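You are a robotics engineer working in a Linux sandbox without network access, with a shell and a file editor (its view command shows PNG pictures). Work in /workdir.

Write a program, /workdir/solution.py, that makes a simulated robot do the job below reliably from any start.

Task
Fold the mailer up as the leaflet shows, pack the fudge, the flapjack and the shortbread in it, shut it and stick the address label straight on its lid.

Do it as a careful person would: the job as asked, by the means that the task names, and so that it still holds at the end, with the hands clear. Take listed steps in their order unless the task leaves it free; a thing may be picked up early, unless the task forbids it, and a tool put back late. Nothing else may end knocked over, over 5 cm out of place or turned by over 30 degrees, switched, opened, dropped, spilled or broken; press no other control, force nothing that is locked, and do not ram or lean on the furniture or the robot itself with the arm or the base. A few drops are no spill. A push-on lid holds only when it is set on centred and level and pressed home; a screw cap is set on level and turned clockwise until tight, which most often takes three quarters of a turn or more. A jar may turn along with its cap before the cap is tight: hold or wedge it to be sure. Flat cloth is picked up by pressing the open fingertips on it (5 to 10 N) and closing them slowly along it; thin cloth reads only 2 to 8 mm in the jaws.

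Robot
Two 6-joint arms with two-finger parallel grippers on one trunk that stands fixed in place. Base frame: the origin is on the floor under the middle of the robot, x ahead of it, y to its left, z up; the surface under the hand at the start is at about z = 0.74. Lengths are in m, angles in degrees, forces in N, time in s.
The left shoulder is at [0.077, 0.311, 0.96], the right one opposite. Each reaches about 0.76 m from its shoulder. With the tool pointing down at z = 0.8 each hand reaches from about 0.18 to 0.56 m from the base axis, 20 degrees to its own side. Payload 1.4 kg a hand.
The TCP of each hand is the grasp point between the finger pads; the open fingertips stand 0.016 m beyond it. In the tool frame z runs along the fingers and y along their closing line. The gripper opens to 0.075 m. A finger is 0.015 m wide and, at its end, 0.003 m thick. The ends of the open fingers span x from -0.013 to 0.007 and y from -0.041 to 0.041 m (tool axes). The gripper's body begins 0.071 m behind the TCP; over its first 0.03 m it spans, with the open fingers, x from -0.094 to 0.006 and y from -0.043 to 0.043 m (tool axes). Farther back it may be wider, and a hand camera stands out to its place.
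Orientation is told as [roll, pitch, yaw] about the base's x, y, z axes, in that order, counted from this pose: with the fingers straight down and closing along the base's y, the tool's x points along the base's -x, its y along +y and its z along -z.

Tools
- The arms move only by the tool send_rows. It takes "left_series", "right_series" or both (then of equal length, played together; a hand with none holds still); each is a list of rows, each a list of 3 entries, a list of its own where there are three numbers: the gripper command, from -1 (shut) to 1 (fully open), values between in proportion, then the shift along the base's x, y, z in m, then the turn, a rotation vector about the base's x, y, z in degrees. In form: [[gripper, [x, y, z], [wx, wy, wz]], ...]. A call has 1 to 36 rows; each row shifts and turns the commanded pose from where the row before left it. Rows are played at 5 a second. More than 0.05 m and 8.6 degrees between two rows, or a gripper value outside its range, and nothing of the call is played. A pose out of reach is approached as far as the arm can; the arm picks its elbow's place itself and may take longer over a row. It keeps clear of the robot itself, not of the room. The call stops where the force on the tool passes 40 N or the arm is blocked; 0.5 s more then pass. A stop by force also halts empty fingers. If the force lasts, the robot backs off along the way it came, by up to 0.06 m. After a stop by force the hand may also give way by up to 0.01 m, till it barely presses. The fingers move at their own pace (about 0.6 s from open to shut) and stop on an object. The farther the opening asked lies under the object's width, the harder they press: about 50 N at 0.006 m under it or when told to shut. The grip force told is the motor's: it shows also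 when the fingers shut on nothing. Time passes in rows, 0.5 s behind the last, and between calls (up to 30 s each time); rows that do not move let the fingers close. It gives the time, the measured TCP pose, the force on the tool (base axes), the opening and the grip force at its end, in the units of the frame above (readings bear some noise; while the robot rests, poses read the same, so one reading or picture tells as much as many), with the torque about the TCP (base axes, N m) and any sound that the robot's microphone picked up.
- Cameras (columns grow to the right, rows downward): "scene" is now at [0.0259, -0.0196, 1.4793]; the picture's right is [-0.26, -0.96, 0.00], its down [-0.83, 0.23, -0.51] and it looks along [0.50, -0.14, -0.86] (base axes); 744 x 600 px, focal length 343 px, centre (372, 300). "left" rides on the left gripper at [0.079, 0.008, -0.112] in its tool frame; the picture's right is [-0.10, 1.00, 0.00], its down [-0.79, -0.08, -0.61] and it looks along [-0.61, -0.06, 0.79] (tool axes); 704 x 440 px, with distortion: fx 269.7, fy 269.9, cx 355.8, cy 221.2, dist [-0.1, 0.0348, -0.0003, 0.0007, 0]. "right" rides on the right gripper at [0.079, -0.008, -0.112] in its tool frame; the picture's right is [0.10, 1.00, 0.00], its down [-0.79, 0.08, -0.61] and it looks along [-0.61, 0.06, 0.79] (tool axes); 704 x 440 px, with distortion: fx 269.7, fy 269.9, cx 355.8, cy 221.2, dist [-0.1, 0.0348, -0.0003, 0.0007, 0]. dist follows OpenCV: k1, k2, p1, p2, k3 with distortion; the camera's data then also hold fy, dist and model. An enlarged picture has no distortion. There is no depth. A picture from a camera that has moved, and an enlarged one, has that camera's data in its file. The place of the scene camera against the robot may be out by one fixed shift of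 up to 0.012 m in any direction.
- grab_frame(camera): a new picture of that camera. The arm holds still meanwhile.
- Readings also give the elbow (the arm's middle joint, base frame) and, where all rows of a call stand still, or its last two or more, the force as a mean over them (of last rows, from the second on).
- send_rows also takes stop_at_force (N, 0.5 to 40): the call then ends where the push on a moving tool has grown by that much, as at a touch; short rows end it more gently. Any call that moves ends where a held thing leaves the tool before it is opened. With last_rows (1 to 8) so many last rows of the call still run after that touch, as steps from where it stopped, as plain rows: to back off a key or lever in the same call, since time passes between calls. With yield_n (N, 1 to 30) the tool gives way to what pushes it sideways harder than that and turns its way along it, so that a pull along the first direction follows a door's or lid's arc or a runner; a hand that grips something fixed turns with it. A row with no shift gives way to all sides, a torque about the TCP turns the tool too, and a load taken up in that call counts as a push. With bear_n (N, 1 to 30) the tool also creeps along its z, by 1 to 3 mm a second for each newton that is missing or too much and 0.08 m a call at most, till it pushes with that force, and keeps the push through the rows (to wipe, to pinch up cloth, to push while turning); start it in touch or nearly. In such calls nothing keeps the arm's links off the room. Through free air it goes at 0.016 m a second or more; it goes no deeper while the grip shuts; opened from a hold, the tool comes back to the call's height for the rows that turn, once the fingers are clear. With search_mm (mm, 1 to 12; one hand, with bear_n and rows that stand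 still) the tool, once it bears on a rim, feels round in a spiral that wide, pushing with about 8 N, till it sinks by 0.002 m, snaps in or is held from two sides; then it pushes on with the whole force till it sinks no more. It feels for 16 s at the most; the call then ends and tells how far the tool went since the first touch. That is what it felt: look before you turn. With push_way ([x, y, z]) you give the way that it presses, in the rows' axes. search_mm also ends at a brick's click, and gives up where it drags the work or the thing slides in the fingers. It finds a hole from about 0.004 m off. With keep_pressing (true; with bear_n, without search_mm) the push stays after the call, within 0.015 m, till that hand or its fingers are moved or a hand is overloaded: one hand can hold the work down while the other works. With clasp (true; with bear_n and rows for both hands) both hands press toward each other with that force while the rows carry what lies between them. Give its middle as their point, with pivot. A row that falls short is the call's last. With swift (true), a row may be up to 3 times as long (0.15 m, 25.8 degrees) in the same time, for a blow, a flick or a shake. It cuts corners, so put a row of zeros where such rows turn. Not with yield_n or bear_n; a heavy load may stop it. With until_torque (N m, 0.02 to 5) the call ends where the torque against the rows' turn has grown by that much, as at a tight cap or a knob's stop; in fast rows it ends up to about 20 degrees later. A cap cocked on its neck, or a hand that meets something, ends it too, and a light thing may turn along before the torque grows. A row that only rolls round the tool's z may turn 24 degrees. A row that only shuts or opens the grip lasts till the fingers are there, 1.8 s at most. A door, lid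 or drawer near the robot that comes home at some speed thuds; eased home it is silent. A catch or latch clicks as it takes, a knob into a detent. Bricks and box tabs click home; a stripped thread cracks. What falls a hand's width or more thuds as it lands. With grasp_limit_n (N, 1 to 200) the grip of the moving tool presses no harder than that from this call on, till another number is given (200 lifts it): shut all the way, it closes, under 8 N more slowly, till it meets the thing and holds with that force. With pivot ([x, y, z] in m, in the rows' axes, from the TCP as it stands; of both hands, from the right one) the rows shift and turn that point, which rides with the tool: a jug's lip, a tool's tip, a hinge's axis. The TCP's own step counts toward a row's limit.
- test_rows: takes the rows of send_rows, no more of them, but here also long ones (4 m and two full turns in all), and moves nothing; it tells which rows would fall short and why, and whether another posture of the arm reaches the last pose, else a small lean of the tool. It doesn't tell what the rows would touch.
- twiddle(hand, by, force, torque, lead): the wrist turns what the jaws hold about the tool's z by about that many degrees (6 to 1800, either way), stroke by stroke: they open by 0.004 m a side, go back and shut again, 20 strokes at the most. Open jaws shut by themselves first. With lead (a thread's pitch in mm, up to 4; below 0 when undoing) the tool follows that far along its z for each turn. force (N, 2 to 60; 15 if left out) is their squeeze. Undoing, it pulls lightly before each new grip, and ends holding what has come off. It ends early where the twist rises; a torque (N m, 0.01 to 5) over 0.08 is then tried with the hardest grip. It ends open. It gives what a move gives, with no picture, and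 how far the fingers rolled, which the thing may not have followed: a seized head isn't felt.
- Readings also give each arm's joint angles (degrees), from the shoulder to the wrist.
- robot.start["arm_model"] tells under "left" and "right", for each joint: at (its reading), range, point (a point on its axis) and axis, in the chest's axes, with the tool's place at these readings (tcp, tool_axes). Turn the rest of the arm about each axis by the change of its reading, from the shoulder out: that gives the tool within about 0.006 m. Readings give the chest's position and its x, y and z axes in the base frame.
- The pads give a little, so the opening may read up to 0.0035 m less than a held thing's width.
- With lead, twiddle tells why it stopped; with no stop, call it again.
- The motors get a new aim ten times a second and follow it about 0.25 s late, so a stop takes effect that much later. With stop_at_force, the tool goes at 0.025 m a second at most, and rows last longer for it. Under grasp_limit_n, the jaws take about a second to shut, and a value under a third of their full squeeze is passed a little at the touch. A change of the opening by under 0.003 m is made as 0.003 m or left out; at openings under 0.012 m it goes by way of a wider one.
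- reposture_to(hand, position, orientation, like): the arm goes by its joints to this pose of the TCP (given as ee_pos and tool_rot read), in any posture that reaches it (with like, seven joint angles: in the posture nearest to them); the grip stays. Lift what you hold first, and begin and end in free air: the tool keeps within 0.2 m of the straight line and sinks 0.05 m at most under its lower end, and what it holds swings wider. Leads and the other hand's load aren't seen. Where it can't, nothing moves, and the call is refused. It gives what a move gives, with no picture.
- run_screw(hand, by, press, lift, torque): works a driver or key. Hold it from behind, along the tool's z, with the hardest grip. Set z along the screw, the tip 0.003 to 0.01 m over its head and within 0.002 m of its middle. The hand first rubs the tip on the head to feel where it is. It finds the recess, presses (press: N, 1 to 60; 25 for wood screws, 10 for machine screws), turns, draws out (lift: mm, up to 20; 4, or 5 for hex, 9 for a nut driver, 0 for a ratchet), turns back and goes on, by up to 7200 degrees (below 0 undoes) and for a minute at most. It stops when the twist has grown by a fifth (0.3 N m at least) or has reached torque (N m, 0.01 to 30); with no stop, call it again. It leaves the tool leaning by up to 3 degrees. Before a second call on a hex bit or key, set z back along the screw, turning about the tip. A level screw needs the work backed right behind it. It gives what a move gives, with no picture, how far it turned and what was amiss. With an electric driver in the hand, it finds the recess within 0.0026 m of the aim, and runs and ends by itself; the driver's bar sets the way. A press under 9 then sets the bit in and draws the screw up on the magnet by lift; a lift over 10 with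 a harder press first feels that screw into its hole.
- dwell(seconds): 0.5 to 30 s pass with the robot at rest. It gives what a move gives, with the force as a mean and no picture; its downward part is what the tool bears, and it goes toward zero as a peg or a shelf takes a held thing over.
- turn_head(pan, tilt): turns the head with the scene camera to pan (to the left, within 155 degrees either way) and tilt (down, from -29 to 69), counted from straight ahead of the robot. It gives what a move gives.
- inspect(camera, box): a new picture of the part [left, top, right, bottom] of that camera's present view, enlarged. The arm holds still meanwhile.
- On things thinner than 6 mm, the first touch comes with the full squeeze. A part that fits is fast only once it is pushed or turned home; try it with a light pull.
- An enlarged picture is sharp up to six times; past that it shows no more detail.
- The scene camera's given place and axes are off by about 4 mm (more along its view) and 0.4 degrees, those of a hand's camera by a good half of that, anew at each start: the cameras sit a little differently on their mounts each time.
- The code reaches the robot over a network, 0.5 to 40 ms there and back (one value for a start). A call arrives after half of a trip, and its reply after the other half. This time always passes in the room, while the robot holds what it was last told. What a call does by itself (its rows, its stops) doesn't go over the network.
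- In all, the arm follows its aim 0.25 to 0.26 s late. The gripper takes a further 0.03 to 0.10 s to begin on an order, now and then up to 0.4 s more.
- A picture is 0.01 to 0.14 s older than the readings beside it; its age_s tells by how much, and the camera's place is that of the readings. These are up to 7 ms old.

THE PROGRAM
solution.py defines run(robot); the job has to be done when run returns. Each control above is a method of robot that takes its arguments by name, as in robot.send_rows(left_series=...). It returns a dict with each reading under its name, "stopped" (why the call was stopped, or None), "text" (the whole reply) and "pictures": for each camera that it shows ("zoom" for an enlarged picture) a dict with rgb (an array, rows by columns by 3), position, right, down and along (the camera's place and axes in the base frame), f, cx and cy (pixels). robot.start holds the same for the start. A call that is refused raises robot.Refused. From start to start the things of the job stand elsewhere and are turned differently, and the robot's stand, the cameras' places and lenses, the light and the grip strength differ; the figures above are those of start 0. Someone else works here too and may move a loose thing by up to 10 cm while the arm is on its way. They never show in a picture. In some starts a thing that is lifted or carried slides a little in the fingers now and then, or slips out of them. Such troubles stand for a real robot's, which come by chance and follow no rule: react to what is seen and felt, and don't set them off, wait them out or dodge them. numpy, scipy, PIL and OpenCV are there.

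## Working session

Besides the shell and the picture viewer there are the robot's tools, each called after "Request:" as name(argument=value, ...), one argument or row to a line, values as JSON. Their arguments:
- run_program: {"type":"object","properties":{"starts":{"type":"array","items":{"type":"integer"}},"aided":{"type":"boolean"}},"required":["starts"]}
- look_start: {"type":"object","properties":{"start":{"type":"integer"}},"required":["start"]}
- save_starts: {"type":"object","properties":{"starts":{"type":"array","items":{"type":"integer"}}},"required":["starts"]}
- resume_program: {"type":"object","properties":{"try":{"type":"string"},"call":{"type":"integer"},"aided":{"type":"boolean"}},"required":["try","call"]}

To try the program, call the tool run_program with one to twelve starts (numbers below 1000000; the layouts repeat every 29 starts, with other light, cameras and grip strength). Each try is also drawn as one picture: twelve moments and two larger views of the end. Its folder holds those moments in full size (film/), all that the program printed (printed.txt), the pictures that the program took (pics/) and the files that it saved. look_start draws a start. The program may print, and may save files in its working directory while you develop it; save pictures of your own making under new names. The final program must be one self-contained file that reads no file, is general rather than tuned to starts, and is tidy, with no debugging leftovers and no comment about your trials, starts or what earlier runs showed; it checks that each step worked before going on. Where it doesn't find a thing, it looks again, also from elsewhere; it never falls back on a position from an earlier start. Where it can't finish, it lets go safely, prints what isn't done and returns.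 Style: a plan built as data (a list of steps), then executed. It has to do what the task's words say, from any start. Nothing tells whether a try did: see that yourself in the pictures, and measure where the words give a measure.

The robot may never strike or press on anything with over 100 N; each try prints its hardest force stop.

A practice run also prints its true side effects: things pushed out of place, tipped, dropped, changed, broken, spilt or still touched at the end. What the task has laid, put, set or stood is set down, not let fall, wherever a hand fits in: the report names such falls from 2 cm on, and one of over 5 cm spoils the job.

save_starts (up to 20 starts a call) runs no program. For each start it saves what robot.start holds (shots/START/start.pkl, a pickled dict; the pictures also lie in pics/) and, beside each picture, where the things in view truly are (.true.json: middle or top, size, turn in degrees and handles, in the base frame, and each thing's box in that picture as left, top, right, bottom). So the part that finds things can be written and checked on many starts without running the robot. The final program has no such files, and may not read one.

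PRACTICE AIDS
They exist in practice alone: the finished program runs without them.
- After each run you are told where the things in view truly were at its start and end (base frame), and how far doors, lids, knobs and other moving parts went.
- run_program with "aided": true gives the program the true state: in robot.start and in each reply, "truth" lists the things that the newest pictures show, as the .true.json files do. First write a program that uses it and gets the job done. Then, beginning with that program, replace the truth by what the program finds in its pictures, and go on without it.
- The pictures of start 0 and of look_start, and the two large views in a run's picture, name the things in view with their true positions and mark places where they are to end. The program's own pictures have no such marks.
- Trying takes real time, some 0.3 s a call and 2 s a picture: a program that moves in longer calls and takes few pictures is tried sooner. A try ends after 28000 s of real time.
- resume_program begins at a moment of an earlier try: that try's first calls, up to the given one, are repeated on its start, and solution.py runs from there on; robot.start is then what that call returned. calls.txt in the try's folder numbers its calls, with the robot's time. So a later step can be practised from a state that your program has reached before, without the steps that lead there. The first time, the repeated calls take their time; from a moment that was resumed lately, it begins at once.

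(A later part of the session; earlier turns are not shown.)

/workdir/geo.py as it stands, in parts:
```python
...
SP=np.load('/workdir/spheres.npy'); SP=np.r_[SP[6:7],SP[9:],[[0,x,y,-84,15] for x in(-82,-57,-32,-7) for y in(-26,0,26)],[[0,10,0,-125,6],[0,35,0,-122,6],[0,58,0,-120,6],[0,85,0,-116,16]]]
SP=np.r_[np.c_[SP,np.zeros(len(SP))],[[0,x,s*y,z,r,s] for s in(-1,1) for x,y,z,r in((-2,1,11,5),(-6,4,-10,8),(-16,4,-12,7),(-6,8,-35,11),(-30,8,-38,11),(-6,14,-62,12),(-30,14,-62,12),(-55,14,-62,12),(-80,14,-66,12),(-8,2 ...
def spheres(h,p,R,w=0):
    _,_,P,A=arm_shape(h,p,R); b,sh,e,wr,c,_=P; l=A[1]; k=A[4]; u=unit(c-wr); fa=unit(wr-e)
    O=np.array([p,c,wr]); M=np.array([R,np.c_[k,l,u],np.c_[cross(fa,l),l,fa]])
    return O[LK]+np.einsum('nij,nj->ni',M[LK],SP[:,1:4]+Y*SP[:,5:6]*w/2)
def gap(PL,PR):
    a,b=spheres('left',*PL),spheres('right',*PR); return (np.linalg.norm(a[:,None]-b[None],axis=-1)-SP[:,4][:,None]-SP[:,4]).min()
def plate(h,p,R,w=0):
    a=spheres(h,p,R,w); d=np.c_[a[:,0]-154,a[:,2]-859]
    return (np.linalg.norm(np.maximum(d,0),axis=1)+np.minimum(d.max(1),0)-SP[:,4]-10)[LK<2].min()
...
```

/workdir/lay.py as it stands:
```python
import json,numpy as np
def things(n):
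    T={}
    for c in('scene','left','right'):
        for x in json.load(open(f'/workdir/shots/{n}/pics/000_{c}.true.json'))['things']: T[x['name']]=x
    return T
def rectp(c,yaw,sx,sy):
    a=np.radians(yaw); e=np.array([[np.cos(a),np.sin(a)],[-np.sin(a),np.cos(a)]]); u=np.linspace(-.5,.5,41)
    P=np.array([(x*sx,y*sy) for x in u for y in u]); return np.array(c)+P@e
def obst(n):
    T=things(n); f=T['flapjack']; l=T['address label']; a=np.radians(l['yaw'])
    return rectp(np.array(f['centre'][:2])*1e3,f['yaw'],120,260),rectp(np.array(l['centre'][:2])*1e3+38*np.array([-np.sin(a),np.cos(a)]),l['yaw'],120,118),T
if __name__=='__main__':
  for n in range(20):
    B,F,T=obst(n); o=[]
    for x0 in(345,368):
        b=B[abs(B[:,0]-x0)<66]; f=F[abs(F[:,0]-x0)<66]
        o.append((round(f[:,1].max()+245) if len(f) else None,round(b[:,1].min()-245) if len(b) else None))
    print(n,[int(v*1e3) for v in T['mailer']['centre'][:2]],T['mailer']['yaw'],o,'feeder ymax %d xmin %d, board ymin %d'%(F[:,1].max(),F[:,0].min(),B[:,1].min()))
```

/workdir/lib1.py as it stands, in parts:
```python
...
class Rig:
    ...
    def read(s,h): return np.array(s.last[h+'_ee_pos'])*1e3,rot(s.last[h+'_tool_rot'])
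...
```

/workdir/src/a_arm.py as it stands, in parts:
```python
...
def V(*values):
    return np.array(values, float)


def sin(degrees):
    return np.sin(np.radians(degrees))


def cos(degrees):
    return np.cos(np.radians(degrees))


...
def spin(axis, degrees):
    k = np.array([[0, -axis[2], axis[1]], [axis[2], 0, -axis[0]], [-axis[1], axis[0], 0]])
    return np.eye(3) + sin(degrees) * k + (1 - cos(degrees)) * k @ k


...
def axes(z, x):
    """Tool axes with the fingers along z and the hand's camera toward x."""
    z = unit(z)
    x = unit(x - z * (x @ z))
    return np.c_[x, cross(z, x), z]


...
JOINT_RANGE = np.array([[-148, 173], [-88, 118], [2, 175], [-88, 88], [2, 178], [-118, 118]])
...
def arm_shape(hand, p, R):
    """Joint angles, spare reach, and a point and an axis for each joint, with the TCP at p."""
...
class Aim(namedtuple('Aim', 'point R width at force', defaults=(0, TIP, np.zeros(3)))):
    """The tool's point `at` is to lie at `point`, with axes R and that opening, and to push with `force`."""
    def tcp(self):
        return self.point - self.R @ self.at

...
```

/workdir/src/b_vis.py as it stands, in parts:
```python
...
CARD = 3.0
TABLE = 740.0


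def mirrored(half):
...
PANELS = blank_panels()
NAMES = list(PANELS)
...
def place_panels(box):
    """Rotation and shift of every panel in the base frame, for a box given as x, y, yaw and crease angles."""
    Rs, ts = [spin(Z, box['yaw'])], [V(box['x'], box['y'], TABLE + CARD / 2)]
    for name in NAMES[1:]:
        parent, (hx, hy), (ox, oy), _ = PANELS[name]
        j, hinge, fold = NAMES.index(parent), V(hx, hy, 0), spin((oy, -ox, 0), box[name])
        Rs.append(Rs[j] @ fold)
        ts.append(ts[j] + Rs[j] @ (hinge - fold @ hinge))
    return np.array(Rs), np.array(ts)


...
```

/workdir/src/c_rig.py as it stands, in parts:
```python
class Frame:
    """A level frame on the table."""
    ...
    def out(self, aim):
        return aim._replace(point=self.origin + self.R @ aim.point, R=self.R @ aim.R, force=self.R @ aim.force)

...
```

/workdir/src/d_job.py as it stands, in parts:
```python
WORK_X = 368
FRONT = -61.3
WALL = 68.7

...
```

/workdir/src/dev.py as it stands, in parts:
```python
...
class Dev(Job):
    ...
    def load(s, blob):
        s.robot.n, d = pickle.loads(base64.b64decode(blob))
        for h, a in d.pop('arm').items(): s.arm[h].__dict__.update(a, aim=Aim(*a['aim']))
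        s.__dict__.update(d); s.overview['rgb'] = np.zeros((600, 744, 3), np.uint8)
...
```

View /workdir/start0/pics/000_scene.png

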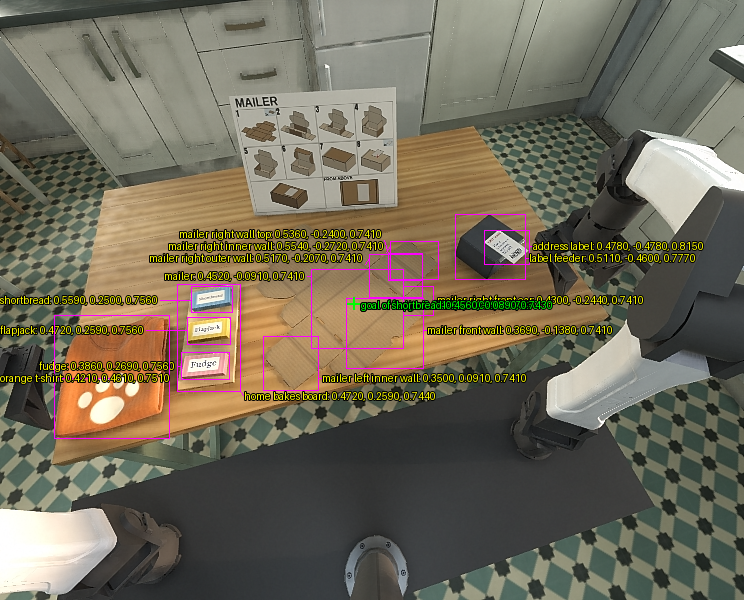

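```bash
cd /workdir; ls runs/002_start0 runs/002_start0/pics runs/025_start11 runs/025_start11/pics; cat runs/025_start11/log.txt | cut -c1-200 | tail -40; ls pics
```

```text
runs/002_start0:
calls.txt
film
film.png
pics
printed.txt
solution.py

runs/002_start0/pics:
000_left.json
000_left.png
000_right.json
000_right.png
000_scene.json
000_scene.png
001_zoom.json
001_zoom.png
002_zoom.json
002_zoom.png
003_zoom.json
003_zoom.png
004_zoom.json
004_zoom.png
005_zoom.json
005_zoom.png
006_zoom.json
006_zoom.png
007_zoom.json
007_zoom.png

runs/025_start11:
calls.txt
film
film.png
log.txt
pics
printed.txt
solution.py

runs/025_start11/pics:
064_zoom.json
064_zoom.png
097_right.json
097_right.png
100_right.json
100_right.png
52 66s main:724 r [-0.1  0.7  1.2][ 0.4  0.1 -0. ] F[-1 -3  5] w40.0/0 M(366 -104 1|-85 t0) front=54
53 67s main:724 r [-0.6  0.9  1.3][ 0.5  0.2 -0. ] F[ 1 -1  3] w2.3/53 M(367 -104 1|-85 t1) front=59
54 70s main:727 r [-0.3 -0.5  4. ][-0.2  0.2  0.1] F[ 0 -4  1] w2.3/53 M(367 -103 2|-85 t2) front=128
55 dwell 3 M(367 -103 2|-85 t2) front=128
56 76s main:729 r [ 0.1  0.4 -0.8][-0.5  0.2  0.4] F[0 2 0] w2.3/53 M(366 -105 0|-85 t0) front=88
57 77s main:729 r [ 1.2  0.2 -0.6][-0.4  0.   0.2] F[0 1 0] w60.3/0 M(366 -105 1|-85 t0) front=72
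58 dwell 1 M(366 -105 1|-85 t0) front=72
59 80s main:729 r [ 1.5 -0.5 -0.7][-0.4 -0.1 -0.1] F[0 1 1] w2.3/53 M(366 -106 1|-85 t0) front=88
60 82s main:727 r [-1.8 -1.5  4.7][-0.2  0.   0.2] F[0 0 2] w2.3/53 M(367 -103 3|-85 t2) front=128 back=2
61 dwell 10 M(367 -103 2|-85 t2) front=128 back=2
62 95s main:729 r [1.4 0.3 0.4][-0.5 -0.1  0.2] F[-2  5  0] w2.3/53 M(366 -106 1|-85 t0) front=88
63 96s main:729 r [ 2.1 -0.9 -0.1][-0.5  0.   0.1] F[-1  2 -1] w60.3/0 M(366 -106 1|-85 t0) front=75
64 dwell 1 M(366 -106 1|-85 t0) front=75
65 99s main:729 r [ 2.3 -1.7  0.8][-0.6 -0.2  0. ] F[-1  2  0] w2.3/53 M(365 -106 1|-85 t0) front=88
66 102s main:727 r [-1.3 -0.5  3.7][ 0.1 -0.1  0.1] F[ 3 -8  1] w2.3/53 M(367 -102 2|-85 t1) front=128
67 dwell 30 M(367 -102 1|-85 t1) front=128
68 134s main:729 r [0.4 0.2 0.2][-0.8 -0.2 -0.1] F[-1  1  1] w2.3/53 M(366 -104 1|-85 t0) front=88
69 136s main:729 r [ 0.7  0.3 -0.1][-0.4 -0.2  0. ] F[-1  1  0] w60.3/0 M(366 -104 1|-85 t0) front=76
70 dwell 1 M(366 -104 1|-85 t0) front=76
71 139s main:729 r [ 0.7  0.  -0.3][-0.3 -0.3 -0.1] F[-1  2  0] w2.3/53 M(367 -104 1|-85 t0) front=88
72 140s main:733 r [ 1.6 -0.9 -1.9][-0.2 -0.3 -0.1] F[ 0  0 -3] w30.4/0 M(367 -104 1|-85 t0) front=76
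73 141s main:733 r [ 2.4 -2.5 -0.7][-0.9 -0.4 -0.1] F[ 0 -1  0] w2.6/53 M(363 -105 1|-85 t0) front=89
74 144s main:734 r [0.9 0.  2.7][ 0.5 -0.3  0.3] F[  4 -13   2] w2.6/53 M(368 -101 1|-85 t1) front=128
75 145s main:735 r [1.  0.4 0.7][ 0.1 -0.3  0.5] F[ 0 -3  5] w2.6/53 M(368 -101 0|-85 t0) front=129
76 146s main:736 r [  1.6 -15.1   2.4][-4.2 -0.  -0.2] F[0 2 4] w13.8/1 M(368 -101 0|-85 t0) front=135
77   peek M(368 -101 0|-85 t0) front=135
78 148s main:737 r [  3.3 -26.1  11.5][-6.3 -0.3 -0.7] F[-1  1 14] w18.5/8 M(368 -101 0|-85 t0) front=131
79   peek M(368 -101 0|-85 t0) front=131
80 dwell 3 M(368 -101 0|-85 t0) front=131
81 153s main:738 r [-1.  -1.7 -0.5][-0.5  0.3  0.1] F[-1  3 -2] w30.4/0 M(380 -102 1|-84 t0) front=78
82 dwell 2 M(380 -102 1|-84 t0) front=78
83 157s main:739 r [ 0.5 -0.7 -1.4][-0.6  0.3 -0.1] F[ 1 -1 -6] w30.4/0 M(380 -102 1|-84 t0) front=78
84 dwell 10 M(380 -102 1|-84 t0) front=78
all.png
leaf.png
m.png
r.png
```

```bash
cd /workdir; python3 -c "
import json
T=json.load(open('shots/0/pics/000_scene.true.json'))
for k,v in T.items():
    if k!='things': print(k,v)
for x in T['things']: print(x)
"
```

```text
time_s 0.0
{'name': 'mailer', 'centre': [0.452, -0.091, 0.741], 'size': [0.196, 0.123, 0.003], 'yaw': -61.0, 'tilt': 0, 'foot_top_z': [0.74, 0.743], 'box': [311, 269, 403, 348]}
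{'name': 'fudge', 'centre': [0.386, 0.269, 0.756], 'size': [0.09, 0.048, 0.016], 'yaw': -99.0, 'tilt': 0, 'foot_top_z': [0.748, 0.764], 'box': [181, 352, 229, 379]}
{'name': 'mailer inside', 'top': [0.456, -0.089, 0.743], 'size': [0.152, 0.096], 'yaw': -61.0}
{'name': 'flapjack', 'centre': [0.472, 0.259, 0.756], 'size': [0.09, 0.048, 0.016], 'yaw': -96.0, 'tilt': 0, 'foot_top_z': [0.748, 0.764], 'box': [187, 317, 230, 344]}
{'name': 'shortbread', 'centre': [0.559, 0.25, 0.756], 'size': [0.09, 0.048, 0.016], 'yaw': -93.0, 'tilt': 0, 'foot_top_z': [0.748, 0.764], 'box': [191, 286, 232, 312]}
{'name': 'address label', 'centre': [0.478, -0.478, 0.815], 'size': [0.06, 0.09, 0.0], 'yaw': -63.0, 'tilt': 0, 'foot_top_z': [0.814, 0.816], 'box': [484, 230, 529, 264]}
{'name': 'orange t-shirt', 'centre': [0.421, 0.461, 0.751], 'corners': [[0.309, 0.363, 0.75], [0.533, 0.356, 0.749], [0.533, 0.562, 0.747], [0.311, 0.555, 0.754]], 'top_z': 0.772, 'own_corners': [[0.54, 0.485, 0.753], [0.538, 0.42, 0.749], [0.452, 0.391, 0.749], [0.453, 0.534, 0.751]], 'lies_open': 0.27, 'neck': [0.546, 0.464, 0.748], 'box': [54, 315, 169, 438]}
{'name': 'label feeder', 'centre': [0.511, -0.46, 0.777], 'size': [0.12, 0.118, 0.075], 'yaw': -63.0, 'tilt': 0, 'foot_top_z': [0.74, 0.815], 'box': [455, 214, 525, 279]}
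{'name': 'mailer right front ear', 'centre': [0.43, -0.244, 0.741], 'handles': [[0.444, -0.261, 0.741]], 'moves': 'turns', 'axis': [-0.87, -0.49, 0.0], 'pivot': [0.414, -0.221, 0.741], 'now': -0.0, 'shut_open': [90.0, 0.0], 'box': [403, 286, 433, 315]}
{'name': 'home bakes board', 'centre': [0.472, 0.259, 0.744], 'size': [0.12, 0.26, 0.008], 'yaw': -96.0, 'tilt': 0, 'foot_top_z': [0.74, 0.748], 'box': [177, 284, 240, 391]}
{'name': 'mailer front wall', 'centre': [0.369, -0.138, 0.741], 'moves': 'turns', 'axis': [-0.49, 0.87, 0.0], 'pivot': [0.399, -0.121, 0.741], 'now': 0.0, 'shut_open': [90.0, 0.0], 'box': [346, 298, 423, 368]}
{'name': 'mailer right inner wall', 'centre': [0.554, -0.272, 0.741], 'handles': [[0.567, -0.295, 0.741]], 'moves': 'turns', 'axis': [-0.87, -0.49, 0.0], 'pivot': [0.537, -0.243, 0.741], 'now': 0.0, 'shut_open': [90.0, 0.0], 'box': [390, 241, 438, 279]}
{'name': 'mailer right wall top', 'centre': [0.536, -0.24, 0.741], 'moves': 'turns', 'axis': [-0.87, -0.49, 0.0], 'pivot': [0.534, -0.237, 0.741], 'now': 0.0, 'shut_open': [90.0, 0.0], 'box': [388, 253, 422, 280]}
{'name': 'mailer right outer wall', 'centre': [0.517, -0.207, 0.741], 'moves': 'turns', 'axis': [-0.87, -0.49, 0.0], 'pivot': [0.5, -0.177, 0.741], 'now': 0.0, 'shut_open': [90.0, 0.0], 'box': [369, 254, 422, 297]}
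{'name': 'mailer left inner wall', 'centre': [0.35, 0.091, 0.741], 'handles': [[0.338, 0.113, 0.741]], 'moves': 'turns', 'axis': [0.87, 0.49, 0.0], 'pivot': [0.367, 0.061, 0.741], 'now': 0.0, 'shut_open': [90.0, 0.0], 'box': [263, 336, 318, 390]}
```

View /workdir/pics/leaf.png

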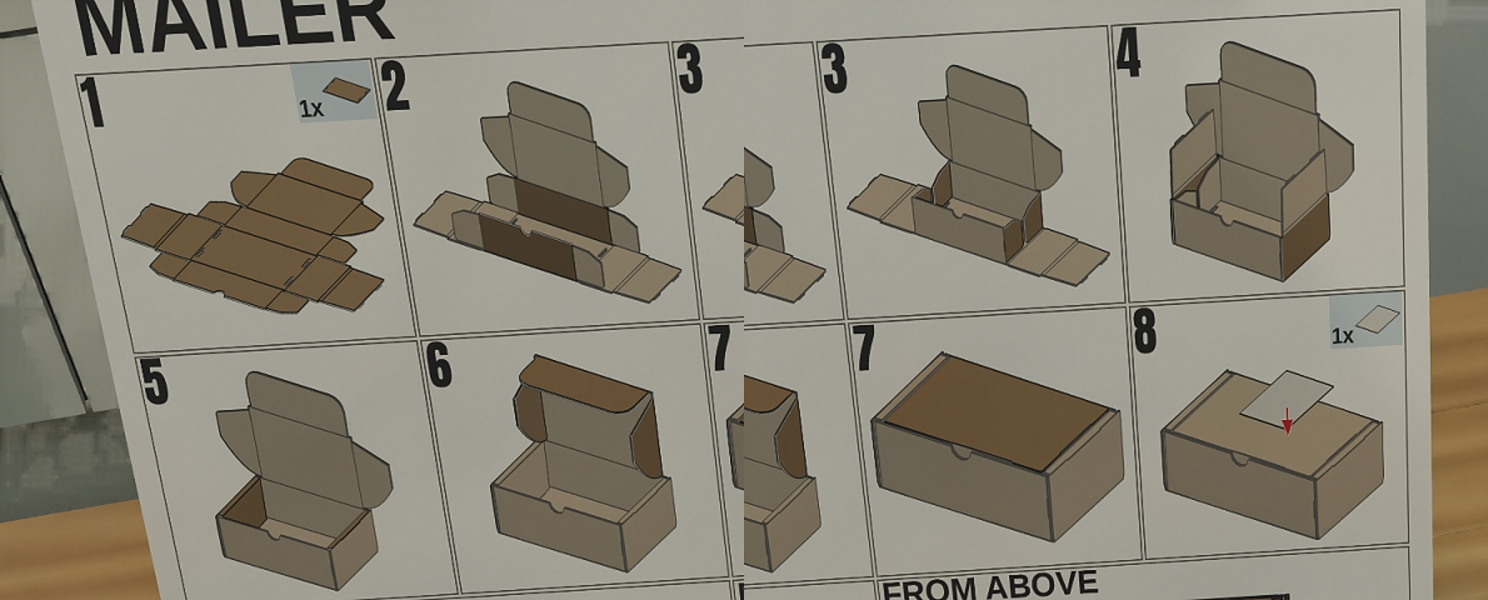

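```bash
cd /workdir; ls runs/025_start11/film; python3 - <<'E'
from PIL import Image
import glob
f=sorted(glob.glob('runs/025_start11/film/*'))
print([Image.open(x).size for x in f][:14])
E
python3 lay.py
```

```text
00_62s.png
01_70s.png
02_76s.png
03_82s.png
04_93s.png
05_98s.png
06_132s.png
07_140s.png
08_148s.png
09_156s.png
10_167s.png
11_167s.png
[(640, 400), (640, 400), (640, 400), (640, 400), (640, 400), (640, 400), (640, 400), (640, 400), (640, 400), (640, 400), (640, 400), (640, 400)]
0 [452, -91] -61.0 [(None, -40), (-189, -42)] feeder ymax -380 xmin 432, board ymin 185
1 [474, 14] -123.0 [(-91, -23), (-32, -23)] feeder ymax -226 xmin 409, board ymin 221
2 [441, -147] -88.0 [(-226, -88), (-212, -91)] feeder ymax -406 xmin 410, board ymin 128
3 [343, -25] -63.0 [(-78, 29), (-77, 18)] feeder ymax -321 xmin 360, board ymin 237
4 [440, -2] -61.0 [(None, None), (None, None)] feeder ymax -284 xmin 439, board ymin 220
5 [383, -176] -106.0 [(-197, -114), (-197, -114)] feeder ymax -442 xmin 381, board ymin 131
6 [367, -17] -59.0 [(-41, -13), (-34, -14)] feeder ymax -277 xmin 325, board ymin 227
7 [361, -134] -96.0 [(-232, -132), (-225, -138)] feeder ymax -459 xmin 350, board ymin 88
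8 [342, -12] -87.0 [(-66, 15), (-66, 17)] feeder ymax -310 xmin 303, board ymin 249
9 [391, -34] -115.0 [(None, -24), (-102, -24)] feeder ymax -347 xmin 413, board ymin 221
10 [353, 26] -94.0 [(-16, 27), (-16, 27)] feeder ymax -261 xmin 295, board ymin 271
11 [342, -106] -85.0 [(-148, -56), (-145, -56)] feeder ymax -389 xmin 313, board ymin 188
12 [430, -20] -58.0 [(-107, -12), (-84, -12)] feeder ymax -328 xmin 389, board ymin 233
13 [420, -96] -61.0 [(-99, -30), (-83, -30)] feeder ymax -327 xmin 365, board ymin 214
14 [387, -96] -108.0 [(-182, -83), (-182, -81)] feeder ymax -426 xmin 366, board ymin 161
15 [335, -140] -68.0 [(-170, -76), (-169, -78)] feeder ymax -414 xmin 297, board ymin 157
16 [325, 14] -120.0 [(70, 113), (70, 113)] feeder ymax -175 xmin 275, board ymin 356
17 [357, 38] -105.0 [(-28, 76), (-28, 70)] feeder ymax -272 xmin 367, board ymin 275
18 [356, -34] -85.0 [(-124, -14), (-124, -14)] feeder ymax -368 xmin 304, board ymin 231
19 [400, -84] -85.0 [(-174, -52), (-111, -55)] feeder ymax -356 xmin 405, board ymin 171
```

View /workdir/runs/025_start11/film.png

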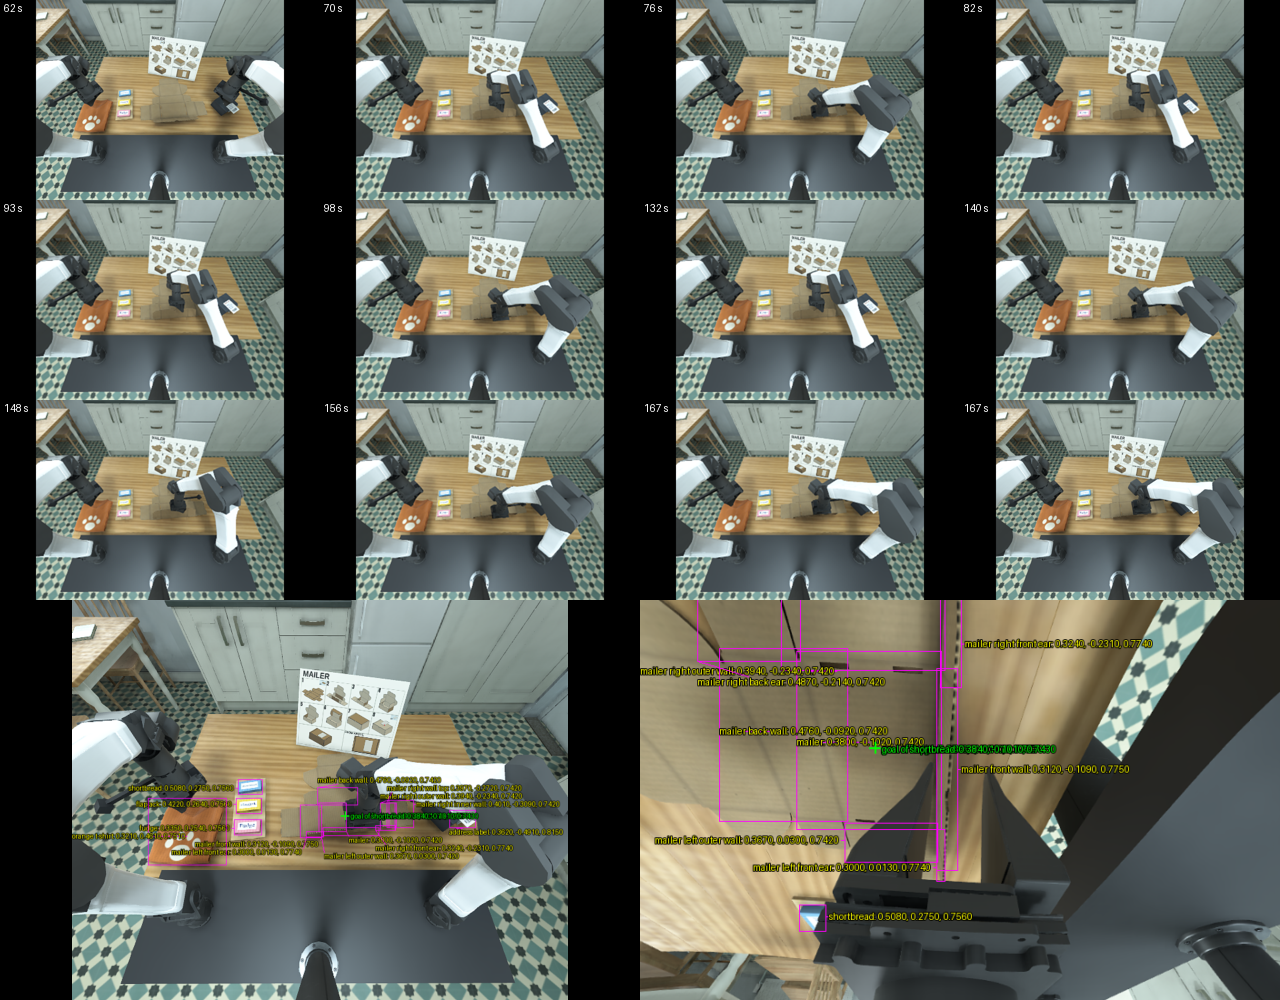

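```bash
cd /workdir
cat > chk.py <<'E'
# static checks: exec after solution parts + geo.py
def hand_points(w):
    P=[];L=[]
    for s in(-1,1):
        for d in(0,5,10,20,30,40,55,72,87):
            xm=np.interp(d,[0,20,40,55,72,87],[-10,-24,-40,-58,-94,-94]); t=min(3+d*.287,25)
            for x in np.linspace(xm,5,max(2,int((5-xm)/9)+1)):
                for y in(0,t): P.append((x,s*(w/2+y),16-d)); L.append('f%+d d%d'%(s,d))
    hw=max(43,w/2+32)
    for z in(-71,-86,-101):
        for x in np.linspace(-94,6,9):
            for y in np.linspace(-1,1,9)*(hw if z>-90 else 43): P.append((x,y,z)); L.append('body')
    return np.array(P,float),L
OUT={n:np.float32(PANELS[n][3]) for n in NAMES}
def panel_gap(pts,rad,box,skip=()):
    Rs,ts=place_panels(box); res={}
    for n,R,t in zip(NAMES,Rs,ts):
        if n in skip: continue
        q=(pts-t)@R; near=np.flatnonzero(abs(q[:,2])-rad<25)
        if not len(near): continue
        d=np.array([np.hypot(max(0,-cv2.pointPolygonTest(OUT[n],(float(a),float(b)),True)),max(0,abs(c)-1.5)) for a,b,c in q[near]])-rad[near]
        res[n]=(d.min(),near[d.argmin()])
    return res
def check(h,aim,box,frame=None,skip=(),lim=8,tips=12):
    a=(frame or Frame(**box)).out(aim); p,R=a.tcp(),a.R
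    P,L=hand_points(a.width); keep=P[:,2]<=16-tips; L=[l for l,k in zip(L,keep) if k]; P=p+P[keep]@R.T
    S=spheres(h,p,R,a.width); k=(LK>0)|(SP[:,3]<-100)
    pts=np.r_[P,S[k]]; rad=np.r_[np.zeros(len(P)),SP[k,4]]; L+=['cam' if l==0 and x>30 else 'link%d'%l for l,x in zip(LK[k],SP[k,1])]
    o=['%s:%s %.0f'%(n,L[i],d) for n,(d,i) in panel_gap(pts,rad,box,skip).items() if d<lim]
    z=pts[:,2]-rad-740
    if z.min()<lim: o.append('table:%s %.0f'%(L[z.argmin()],z.min()))
    j,m,_,_=arm_shape(h,p,R); jm=np.minimum(j-JOINT_RANGE[:,0],JOINT_RANGE[:,1]-j)
    if m<15: o.append('REACH %.0f'%m)
    o+=['J%d %.0f'%(q+1,jm[q]) for q in range(6) if jm[q]<8]
    pl=plate(h,p,R,a.width)
    if pl<10: o.append('PLATE %.0f'%pl)
    return ', '.join(o) or 'ok'
def hgap(L,R_,box):
    F=Frame(**box); a,b=F.out(L),F.out(R_); return gap((a.tcp(),a.R,a.width),(b.tcp(),b.R,b.width))
def B(x=368,y=-60,yaw=-90,**k): return dict(dict.fromkeys(NAMES[1:],0.),x=x,y=y,yaw=yaw,pitch=0.,roll=0.,**k) if 'pitch' not in k else dict(dict.fromkeys(NAMES[1:],0.),x=x,y=y,yaw=yaw,roll=0.,**k)
E
python3 - <<'E'
import re
s=open('/workdir/src/b_vis.py').read()
s=s.replace('''    """Rotation and shift of every panel in the base frame, for a box given as x, y, yaw and crease angles."""
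    Rs, ts = [spin(Z, box['yaw'])], [V(box['x'], box['y'], TABLE + CARD / 2)]
''','''    """Rotation and shift of every panel in the base frame, for a box given as x, y, yaw, pitch on its front crease and crease angles."""
    turn, pitch = spin(Z, box['yaw']), spin(X, box.get('pitch', 0))
    Rs, ts = [turn @ pitch], [V(box['x'], box['y'], TABLE + CARD / 2) + turn @ (Y - pitch @ Y) * FRONT]
''')
s=s.replace("TABLE = 740.0\n","TABLE = 740.0\nFRONT, BACK = -61.3, 61.3\n")
open('/workdir/src/b_vis.py','w').write(s)
s=open('/workdir/src/d_job.py').read()
s=s.replace("FRONT = -61.3\n","")
open('/workdir/src/d_job.py','w').write(s)
E
cat > st.py <<'E'
import os; os.chdir('/workdir')
for f in('src/a_arm.py','src/b_vis.py','src/c_rig.py','src/d_job.py','geo.py','chk.py'): exec(open(f).read())
np.set_printoptions(precision=1,suppress=True,linewidth=200)
E
cat > /tmp/t.py <<'E'
exec(open('/workdir/st.py').read())
def ear(beta,th,al,w,x=-108,r=38):
    a=beta+th; u=V(0,cos(a),sin(a)); p=V(x,FRONT,1.5)+122.6*V(0,cos(beta),sin(beta))+r*u
    return Aim(p,axes(cos(al)*X-sin(al)*u,-u),w)
for y0 in(-138,-40,90):
  for al in(30,40):
    for beta,th in((45,0),(60,0),(70,0),(25,40),(0,90),(0,145),(0,155)):
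        b=B(y=y0,pitch=beta,back=th,front=beta if th==0 else 65)
        print(y0,al,beta,th,check('left',ear(beta,th,al,50 if th==0 else 3),b,skip=('bearL',)))
E
python3 /tmp/t.py
```

```text
-138 30 45 0 wingL:body 0
-138 30 60 0 wingL:body 0
-138 30 70 0 wingL:body 0
-138 30 25 40 wingL:f-1 d40 0
-138 30 0 90 wingL:f+1 d40 0
-138 30 0 145 fearL:body 1, wingL:f-1 d72 0, innerL:body 6, table:cam 2, J4 2
-138 30 0 155 fearL:f-1 d72 0, wingL:f-1 d40 0, outerL:body 5, topL:body 1, innerL:body 0, table:body -6, J4 -11
-138 40 45 0 wingL:body 0, REACH 2, J4 -2
-138 40 60 0 wingL:body 0
-138 40 70 0 wingL:body 0
-138 40 25 40 wingL:f-1 d55 0
-138 40 0 90 wingL:f+1 d40 0
-138 40 0 145 fearL:body 0, wingL:f-1 d87 0
-138 40 0 155 fearL:f-1 d72 0, wingL:f-1 d40 0, outerL:body 5, topL:body 1, innerL:body 0, table:body -0, J4 -6, PLATE 4
-40 30 45 0 wingL:body 0, J4 4
-40 30 60 0 wingL:body 0
-40 30 70 0 wingL:body 0
-40 30 25 40 wingL:f-1 d40 0
-40 30 0 90 wingL:f+1 d40 0
-40 30 0 145 fearL:body 1, wingL:f-1 d72 0, innerL:body 6, table:cam 2, J4 -6
-40 30 0 155 fearL:f-1 d72 0, wingL:f-1 d40 0, outerL:body 5, topL:body 1, innerL:body 0, table:body -6, J4 -22
-40 40 45 0 wingL:body 0, REACH 15, J4 -10
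-40 40 60 0 wingL:body 0
-40 40 70 0 wingL:body 0
-40 40 25 40 wingL:f-1 d55 0
-40 40 0 90 wingL:f+1 d40 0
-40 40 0 145 fearL:body 0, wingL:f-1 d87 0, J4 -2
-40 40 0 155 fearL:f-1 d72 0, wingL:f-1 d40 0, outerL:body 5, topL:body 1, innerL:body 0, table:body -0, J4 -21, PLATE -4
90 30 45 0 wingL:body 0, J4 -23
90 30 60 0 wingL:body 0, J4 -2
90 30 70 0 wingL:body 0
90 30 25 40 wingL:f-1 d40 0, J4 4
90 30 0 90 wingL:f+1 d40 0
90 30 0 145 fearL:body 1, wingL:f-1 d72 0, innerL:body 6, table:cam 2
90 30 0 155 fearL:f-1 d72 0, wingL:f-1 d40 0, outerL:body 5, topL:body 1, innerL:body 0, table:body -6, J4 -3
90 40 45 0 wingL:body 0, REACH 14, J4 -27
90 40 60 0 wingL:body 0, J4 -1
90 40 70 0 wingL:body 0
90 40 25 40 wingL:f-1 d55 0, J4 5
90 40 0 90 wingL:f+1 d40 0
90 40 0 145 fearL:body 0, wingL:f-1 d87 0
90 40 0 155 fearL:f-1 d72 0, wingL:f-1 d40 0, outerL:body 5, topL:body 1, innerL:body 0, table:body -0, J4 -19, PLATE 2
```

```bash
cd /workdir; cat >> chk.py <<'E'
def worst(h,aim,box,skip=(),fskip=(),frame=None,tips=12):
    """smallest margin of anything, and what it is"""
    a=(frame or Frame(**box)).out(aim); p,R=a.tcp(),a.R
    P,L=hand_points(a.width); keep=P[:,2]<=16-tips; L=[l for l,k in zip(L,keep) if k]; P=p+P[keep]@R.T
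    S=spheres(h,p,R,a.width); k=(LK>0)|(SP[:,3]<-100)
    pts=np.r_[P,S[k]]; rad=np.r_[np.zeros(len(P)),SP[k,4]]; L+=['cam' if l==0 and x>30 else 'link%d'%l for l,x in zip(LK[k],SP[k,1])]
    L=np.array(L); fin=np.array([l[0]=='f' and 'd87' not in l for l in L])
    o=[(d,n+':'+L[~fin][i]) for n,(d,i) in panel_gap(pts[~fin],rad[~fin],box,skip).items()]
    o+=[(d,n+':'+L[fin][i]) for n,(d,i) in panel_gap(pts[fin],rad[fin],box,tuple(skip)+tuple(fskip)).items()]
    z=pts[:,2]-rad-740; o.append((z.min(),'table:'+L[z.argmin()]))
    j,m,_,_=arm_shape(h,p,R); jm=np.minimum(j-JOINT_RANGE[:,0],JOINT_RANGE[:,1]-j)
    o+=[(m/2,'reach'),(jm.min()*1.5,'J%d'%(jm.argmin()+1)),(plate(h,p,R,a.width),'plate')]
    return min(o)
E
cat > /tmp/t.py <<'E'
exec(open('/workdir/st.py').read())
def ear(beta,th,al,w,x,r,c):
    a=beta+th; u=V(0,cos(a),sin(a)); p=V(x,FRONT,1.5)+122.6*V(0,cos(beta),sin(beta))+r*u
    return Aim(p,axes(cos(al)*X-sin(al)*u,c*u),w)
res=[]
for c in(-1,1):
 for al in(20,30,40,50,60):
  for x in(-105,-120,-132):
   for r in(25,40):
    o=[]
    for y0 in(-138,-40):
      for beta,th in((62,0),(0,135)):
        b=B(y=y0,pitch=beta,back=th,front=beta if th==0 else 70)
        o.append(worst('left',ear(beta,th,al,40 if th==0 else 3,x,r,c),b,skip=('bearL',),fskip=('wingL','lid','back')))
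    res.append((min(o)[0],c,al,x,r,[(round(a),b) for a,b in o]))
for r in sorted(res,reverse=True)[:10]: print(r[1:])
E
python3 /tmp/t.py
```

```text
(-1, 30, -132, 40, [(15, 'wingL:body'), (7, 'table:cam'), (15, 'wingL:body'), (7, 'table:cam')])
(-1, 30, -120, 40, [(4, 'wingL:body'), (4, 'wingL:f-1 d87'), (4, 'wingL:body'), (4, 'wingL:f-1 d87')])
(-1, 60, -105, 40, [(0, 'lid:body'), (0, 'lid:f+1 d87'), (0, 'lid:body'), (0, 'lid:f+1 d87')])
(-1, 60, -120, 40, [(0, 'lid:body'), (0, 'lid:f+1 d87'), (0, 'lid:body'), (0, 'lid:f+1 d87')])
(-1, 60, -120, 25, [(0, 'lid:body'), (0, 'lid:body'), (0, 'lid:body'), (0, 'lid:body')])
(-1, 60, -132, 40, [(0, 'wingL:body'), (0, 'wingL:f+1 d87'), (0, 'wingL:body'), (0, 'wingL:f+1 d87')])
(-1, 60, -132, 25, [(0, 'wingL:body'), (0, 'wingL:f-1 d87'), (0, 'wingL:body'), (0, 'wingL:f-1 d87')])
(-1, 50, -105, 40, [(0, 'wingL:body'), (0, 'wingL:f+1 d87'), (0, 'wingL:body'), (0, 'wingL:f+1 d87')])
(-1, 50, -105, 25, [(0, 'wingL:body'), (0, 'wingL:f-1 d87'), (0, 'wingL:body'), (0, 'wingL:f-1 d87')])
(-1, 50, -120, 40, [(0, 'wingL:body'), (0, 'wingL:f+1 d87'), (0, 'wingL:body'), (0, 'wingL:f+1 d87')])
```

```bash
cd /workdir; sed -i 's/for c in(-1,1):/for c in(-1,):/; s/for al in(20,30,40,50,60)/for al in(20,24,28,32)/; s/for x in(-105,-120,-132)/for x in(-112,-118,-124)/; s/for r in(25,40)/for r in(34,40,46,52)/' /tmp/t.py; python3 /tmp/t.py | head -6; cat runs/023_start11/log.txt | cut -c1-170 | tail -32
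```

```text
(-1, 28, -124, 52, [(17, 'wingL:body'), (12, 'table:cam'), (17, 'wingL:body'), (12, 'table:cam')])
(-1, 28, -118, 52, [(11, 'wingL:body'), (11, 'wingL:f-1 d87'), (11, 'wingL:body'), (11, 'wingL:f-1 d87')])
(-1, 32, -124, 52, [(11, 'wingL:body'), (11, 'wingL:body'), (11, 'wingL:body'), (11, 'wingL:body')])
(-1, 32, -124, 46, [(9, 'wingL:body'), (8, 'wingL:f-1 d87'), (9, 'wingL:body'), (8, 'wingL:f-1 d87')])
(-1, 28, -118, 46, [(10, 'wingL:body'), (8, 'table:cam'), (10, 'wingL:body'), (8, 'table:cam')])
(-1, 28, -124, 46, [(14, 'wingL:body'), (8, 'table:cam'), (14, 'wingL:body'), (8, 'table:cam')])
23 26s square_up:608 r [-0.   3.3  2.9][ 0.2  0.2 -0.4] F[ 0 -1  2] w74.9/0 lag[0.43, 0.23, 0.64, -0.6, 0.1, -0.02][ 37  25 124  29  86 -56] M(342 -106 0|-85 t0)
24 28s square_up:609 r [ 0.7 -1.6 -1.2][-0.6  0.3 -0.1] F[ 1 -1 11] w74.9/0 lag[0.29, 2.45, 1.34, -1.13, -2.27, 0.19][ 37  28 125  25  86 -57] M(342 -106 0|-85 t0)
25 29s square_up:610 r [ 0.8 -3.  -1.3][-0.5 -0.1  1. ] F[ 0 -6 10] w74.6/0 lag[-0.58, 2.19, -0.24, -4.25, 0.02, -0.38][ 35  33 118  28  86 -56] M(360 -106 0|-85 t0)
26 31s square_up:611 r [ 0.6 -1.2 -2.7][-0.3 -0.1  0.1] F[ 1 -1 -5] w74.9/0 lag[-0.01, -0.32, -0.29, 0.29, 0.02, 0.13][ 34  22 112  45  86 -56] M(360 -107 0|-85 t0)
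27 33s park:508 r [-0.5 -1.2 -2.3][-0.5 -0.3  0.1] F[-1 -3 -4] w0.0/41 lag[-0.36, -0.22, -0.43, 0.18, -0.42, -0.31][ -7  -2 110  71  87 -52] M(360 -107 0|-85 t0)
29   zoom M(360 -107 0|-85 t0)
   fit (352.5 -110.9|-85.5)  q0.69 
== saved square at call 29 33s
30 36s raise_front:623 r [0.  2.5 2.5][-0.1  0.4 -0.6] F[-1 -1  4] w74.9/0 lag[0.56, 0.29, 0.59, -0.69, 0.34, -0.1][ 41  18 137  22  87 -52] M(360 -107 0|-85 t0)
31 37s settle:502 r [-0.7  0.  -0.5][-0.3  0.3  0.1] F[0 1 1] w74.9/0 lag[0.6, 0.13, 0.57, -0.56, 0.66, 0.14][ 42  18 138  21  87 -53] M(360 -107 0|-85 t0)
32 39s raise_front:625 r [-1.1 -2.3 -1.3][-0.5  0.3  0.4] F[ 0  1 11] w74.9/0 lag[0.28, 2.29, 1.56, -0.06, -3.49, 0.24][ 42  21 139  17  87 -53] M(360 -107 1|-85 t0)
33 40s raise_front:628 r [-0.2 -3.1 -1.7][-0.4 -0.   0.3] F[ 0 -2 12] w67.6/8 lag[0.12, 2.22, 1.4, -0.02, -3.67, -0.01][ 42  21 138  18  87 -53] M(359 -106 1|-85 t0)
34   peek M(359 -106 1|-85 t0)
35 43s raise_front:632 r [ 1.9 -6.4  2.4][-1.3 -1.   1.2] F[ 1 -4 11] w65.0/9 lag[-0.2, 2.29, 0.18, -7.65, -0.05, -2.24][ 28  61  80  86  69 -75] M(360 -106 0|-85 t0) fro
36   peek M(360 -106 0|-85 t0) front=52
37 46s raise_front:634 r [-0.7 -4.8 -1.1][-1.2  0.   0.6] F[ 0  2 15] w74.9/0 lag[0.21, 2.34, 1.73, -0.97, -3.22, 0.4][ 42  21 139  18  87 -53] M(360 -106 1|-85 t0) front
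38   peek M(360 -106 1|-85 t0) front=19
39 47s raise_front:628 r [ 0.8 -6.8 -1. ][-1.1 -0.6  0.6] F[ 0 -3 13] w61.9/13 lag[-0.17, 2.37, 1.44, -1.23, -3.44, 0.04][ 42  22 137  19  87 -53] M(358 -106 1|-85 t0) fr
40   peek M(358 -106 1|-85 t0) front=19
41 50s raise_front:632 r [ 2.8 -7.4  3.4][-1.8 -0.7  1.4] F[ 0 -2 11] w60.8/6 lag[-0.05, 2.18, 0.24, -8.26, -0.02, -1.66][ 28  62  79  86  69 -76] M(358 -106 0|-85 t0) fr
42   peek M(358 -106 0|-85 t0) front=71
43 53s raise_front:634 r [-0.6 -4.2 -1.3][-0.8  0.   0.5] F[-3  5 11] w74.6/0 lag[0.13, 2.36, 1.48, -0.41, -3.47, 0.21][ 42  21 139  18  87 -53] M(358 -106 1|-85 t0) fron
44   peek M(358 -106 1|-85 t0) front=32
45 56s raise_front:637 r [  2.  -15.3  -1. ][-2.6 -0.6  0.3] F[-1 -2  8] w22.1/2 lag[-0.38, 2.52, 0.77, -2.99, -1.45, -0.59][ 38  26 130  25  85 -57] M(355 -106 0|-85 t0)
46   peek M(355 -106 0|-85 t0) front=73
47 58s raise_front:639 r [ 2.4 -1.7  0.2][ 0.3 -1.   0.8] F[-1 -3  4] w2.6/25 lag[0.01, 1.03, 0.04, -1.2, -0.98, -0.33][ 32  40 109  48  78 -65] M(360 -105 1|-85 t0) fron
48   peek M(360 -105 1|-85 t0) front=107
49 60s raise_front:641 r [ 1.  -2.5 -6. ][-0.6 -0.3  0.5] F[-1 -2 -2] w30.4/0 lag[0.36, -0.48, -0.29, 0.26, 0.35, 0.32][ 37  12 122  46  86 -58] M(366 -104 1|-85 t0) fron
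50 62s park:508 r [0.9 0.8 0.7][ 0.1 -0.1  0.3] F[-3 -8 -4] w0.0/10 lag[0.1, -0.01, 0.19, -0.03, -0.03, 0.42][ -7  -2 109  71  86 -52] M(366 -104 1|-85 t0) front=54
51   zoom M(366 -104 1|-85 t0) front=54
   fit (358.0 -108.3|-85.3) front=81 fearR=-3 q0.56 fearL~1.6
== saved front at call 51 62s
```

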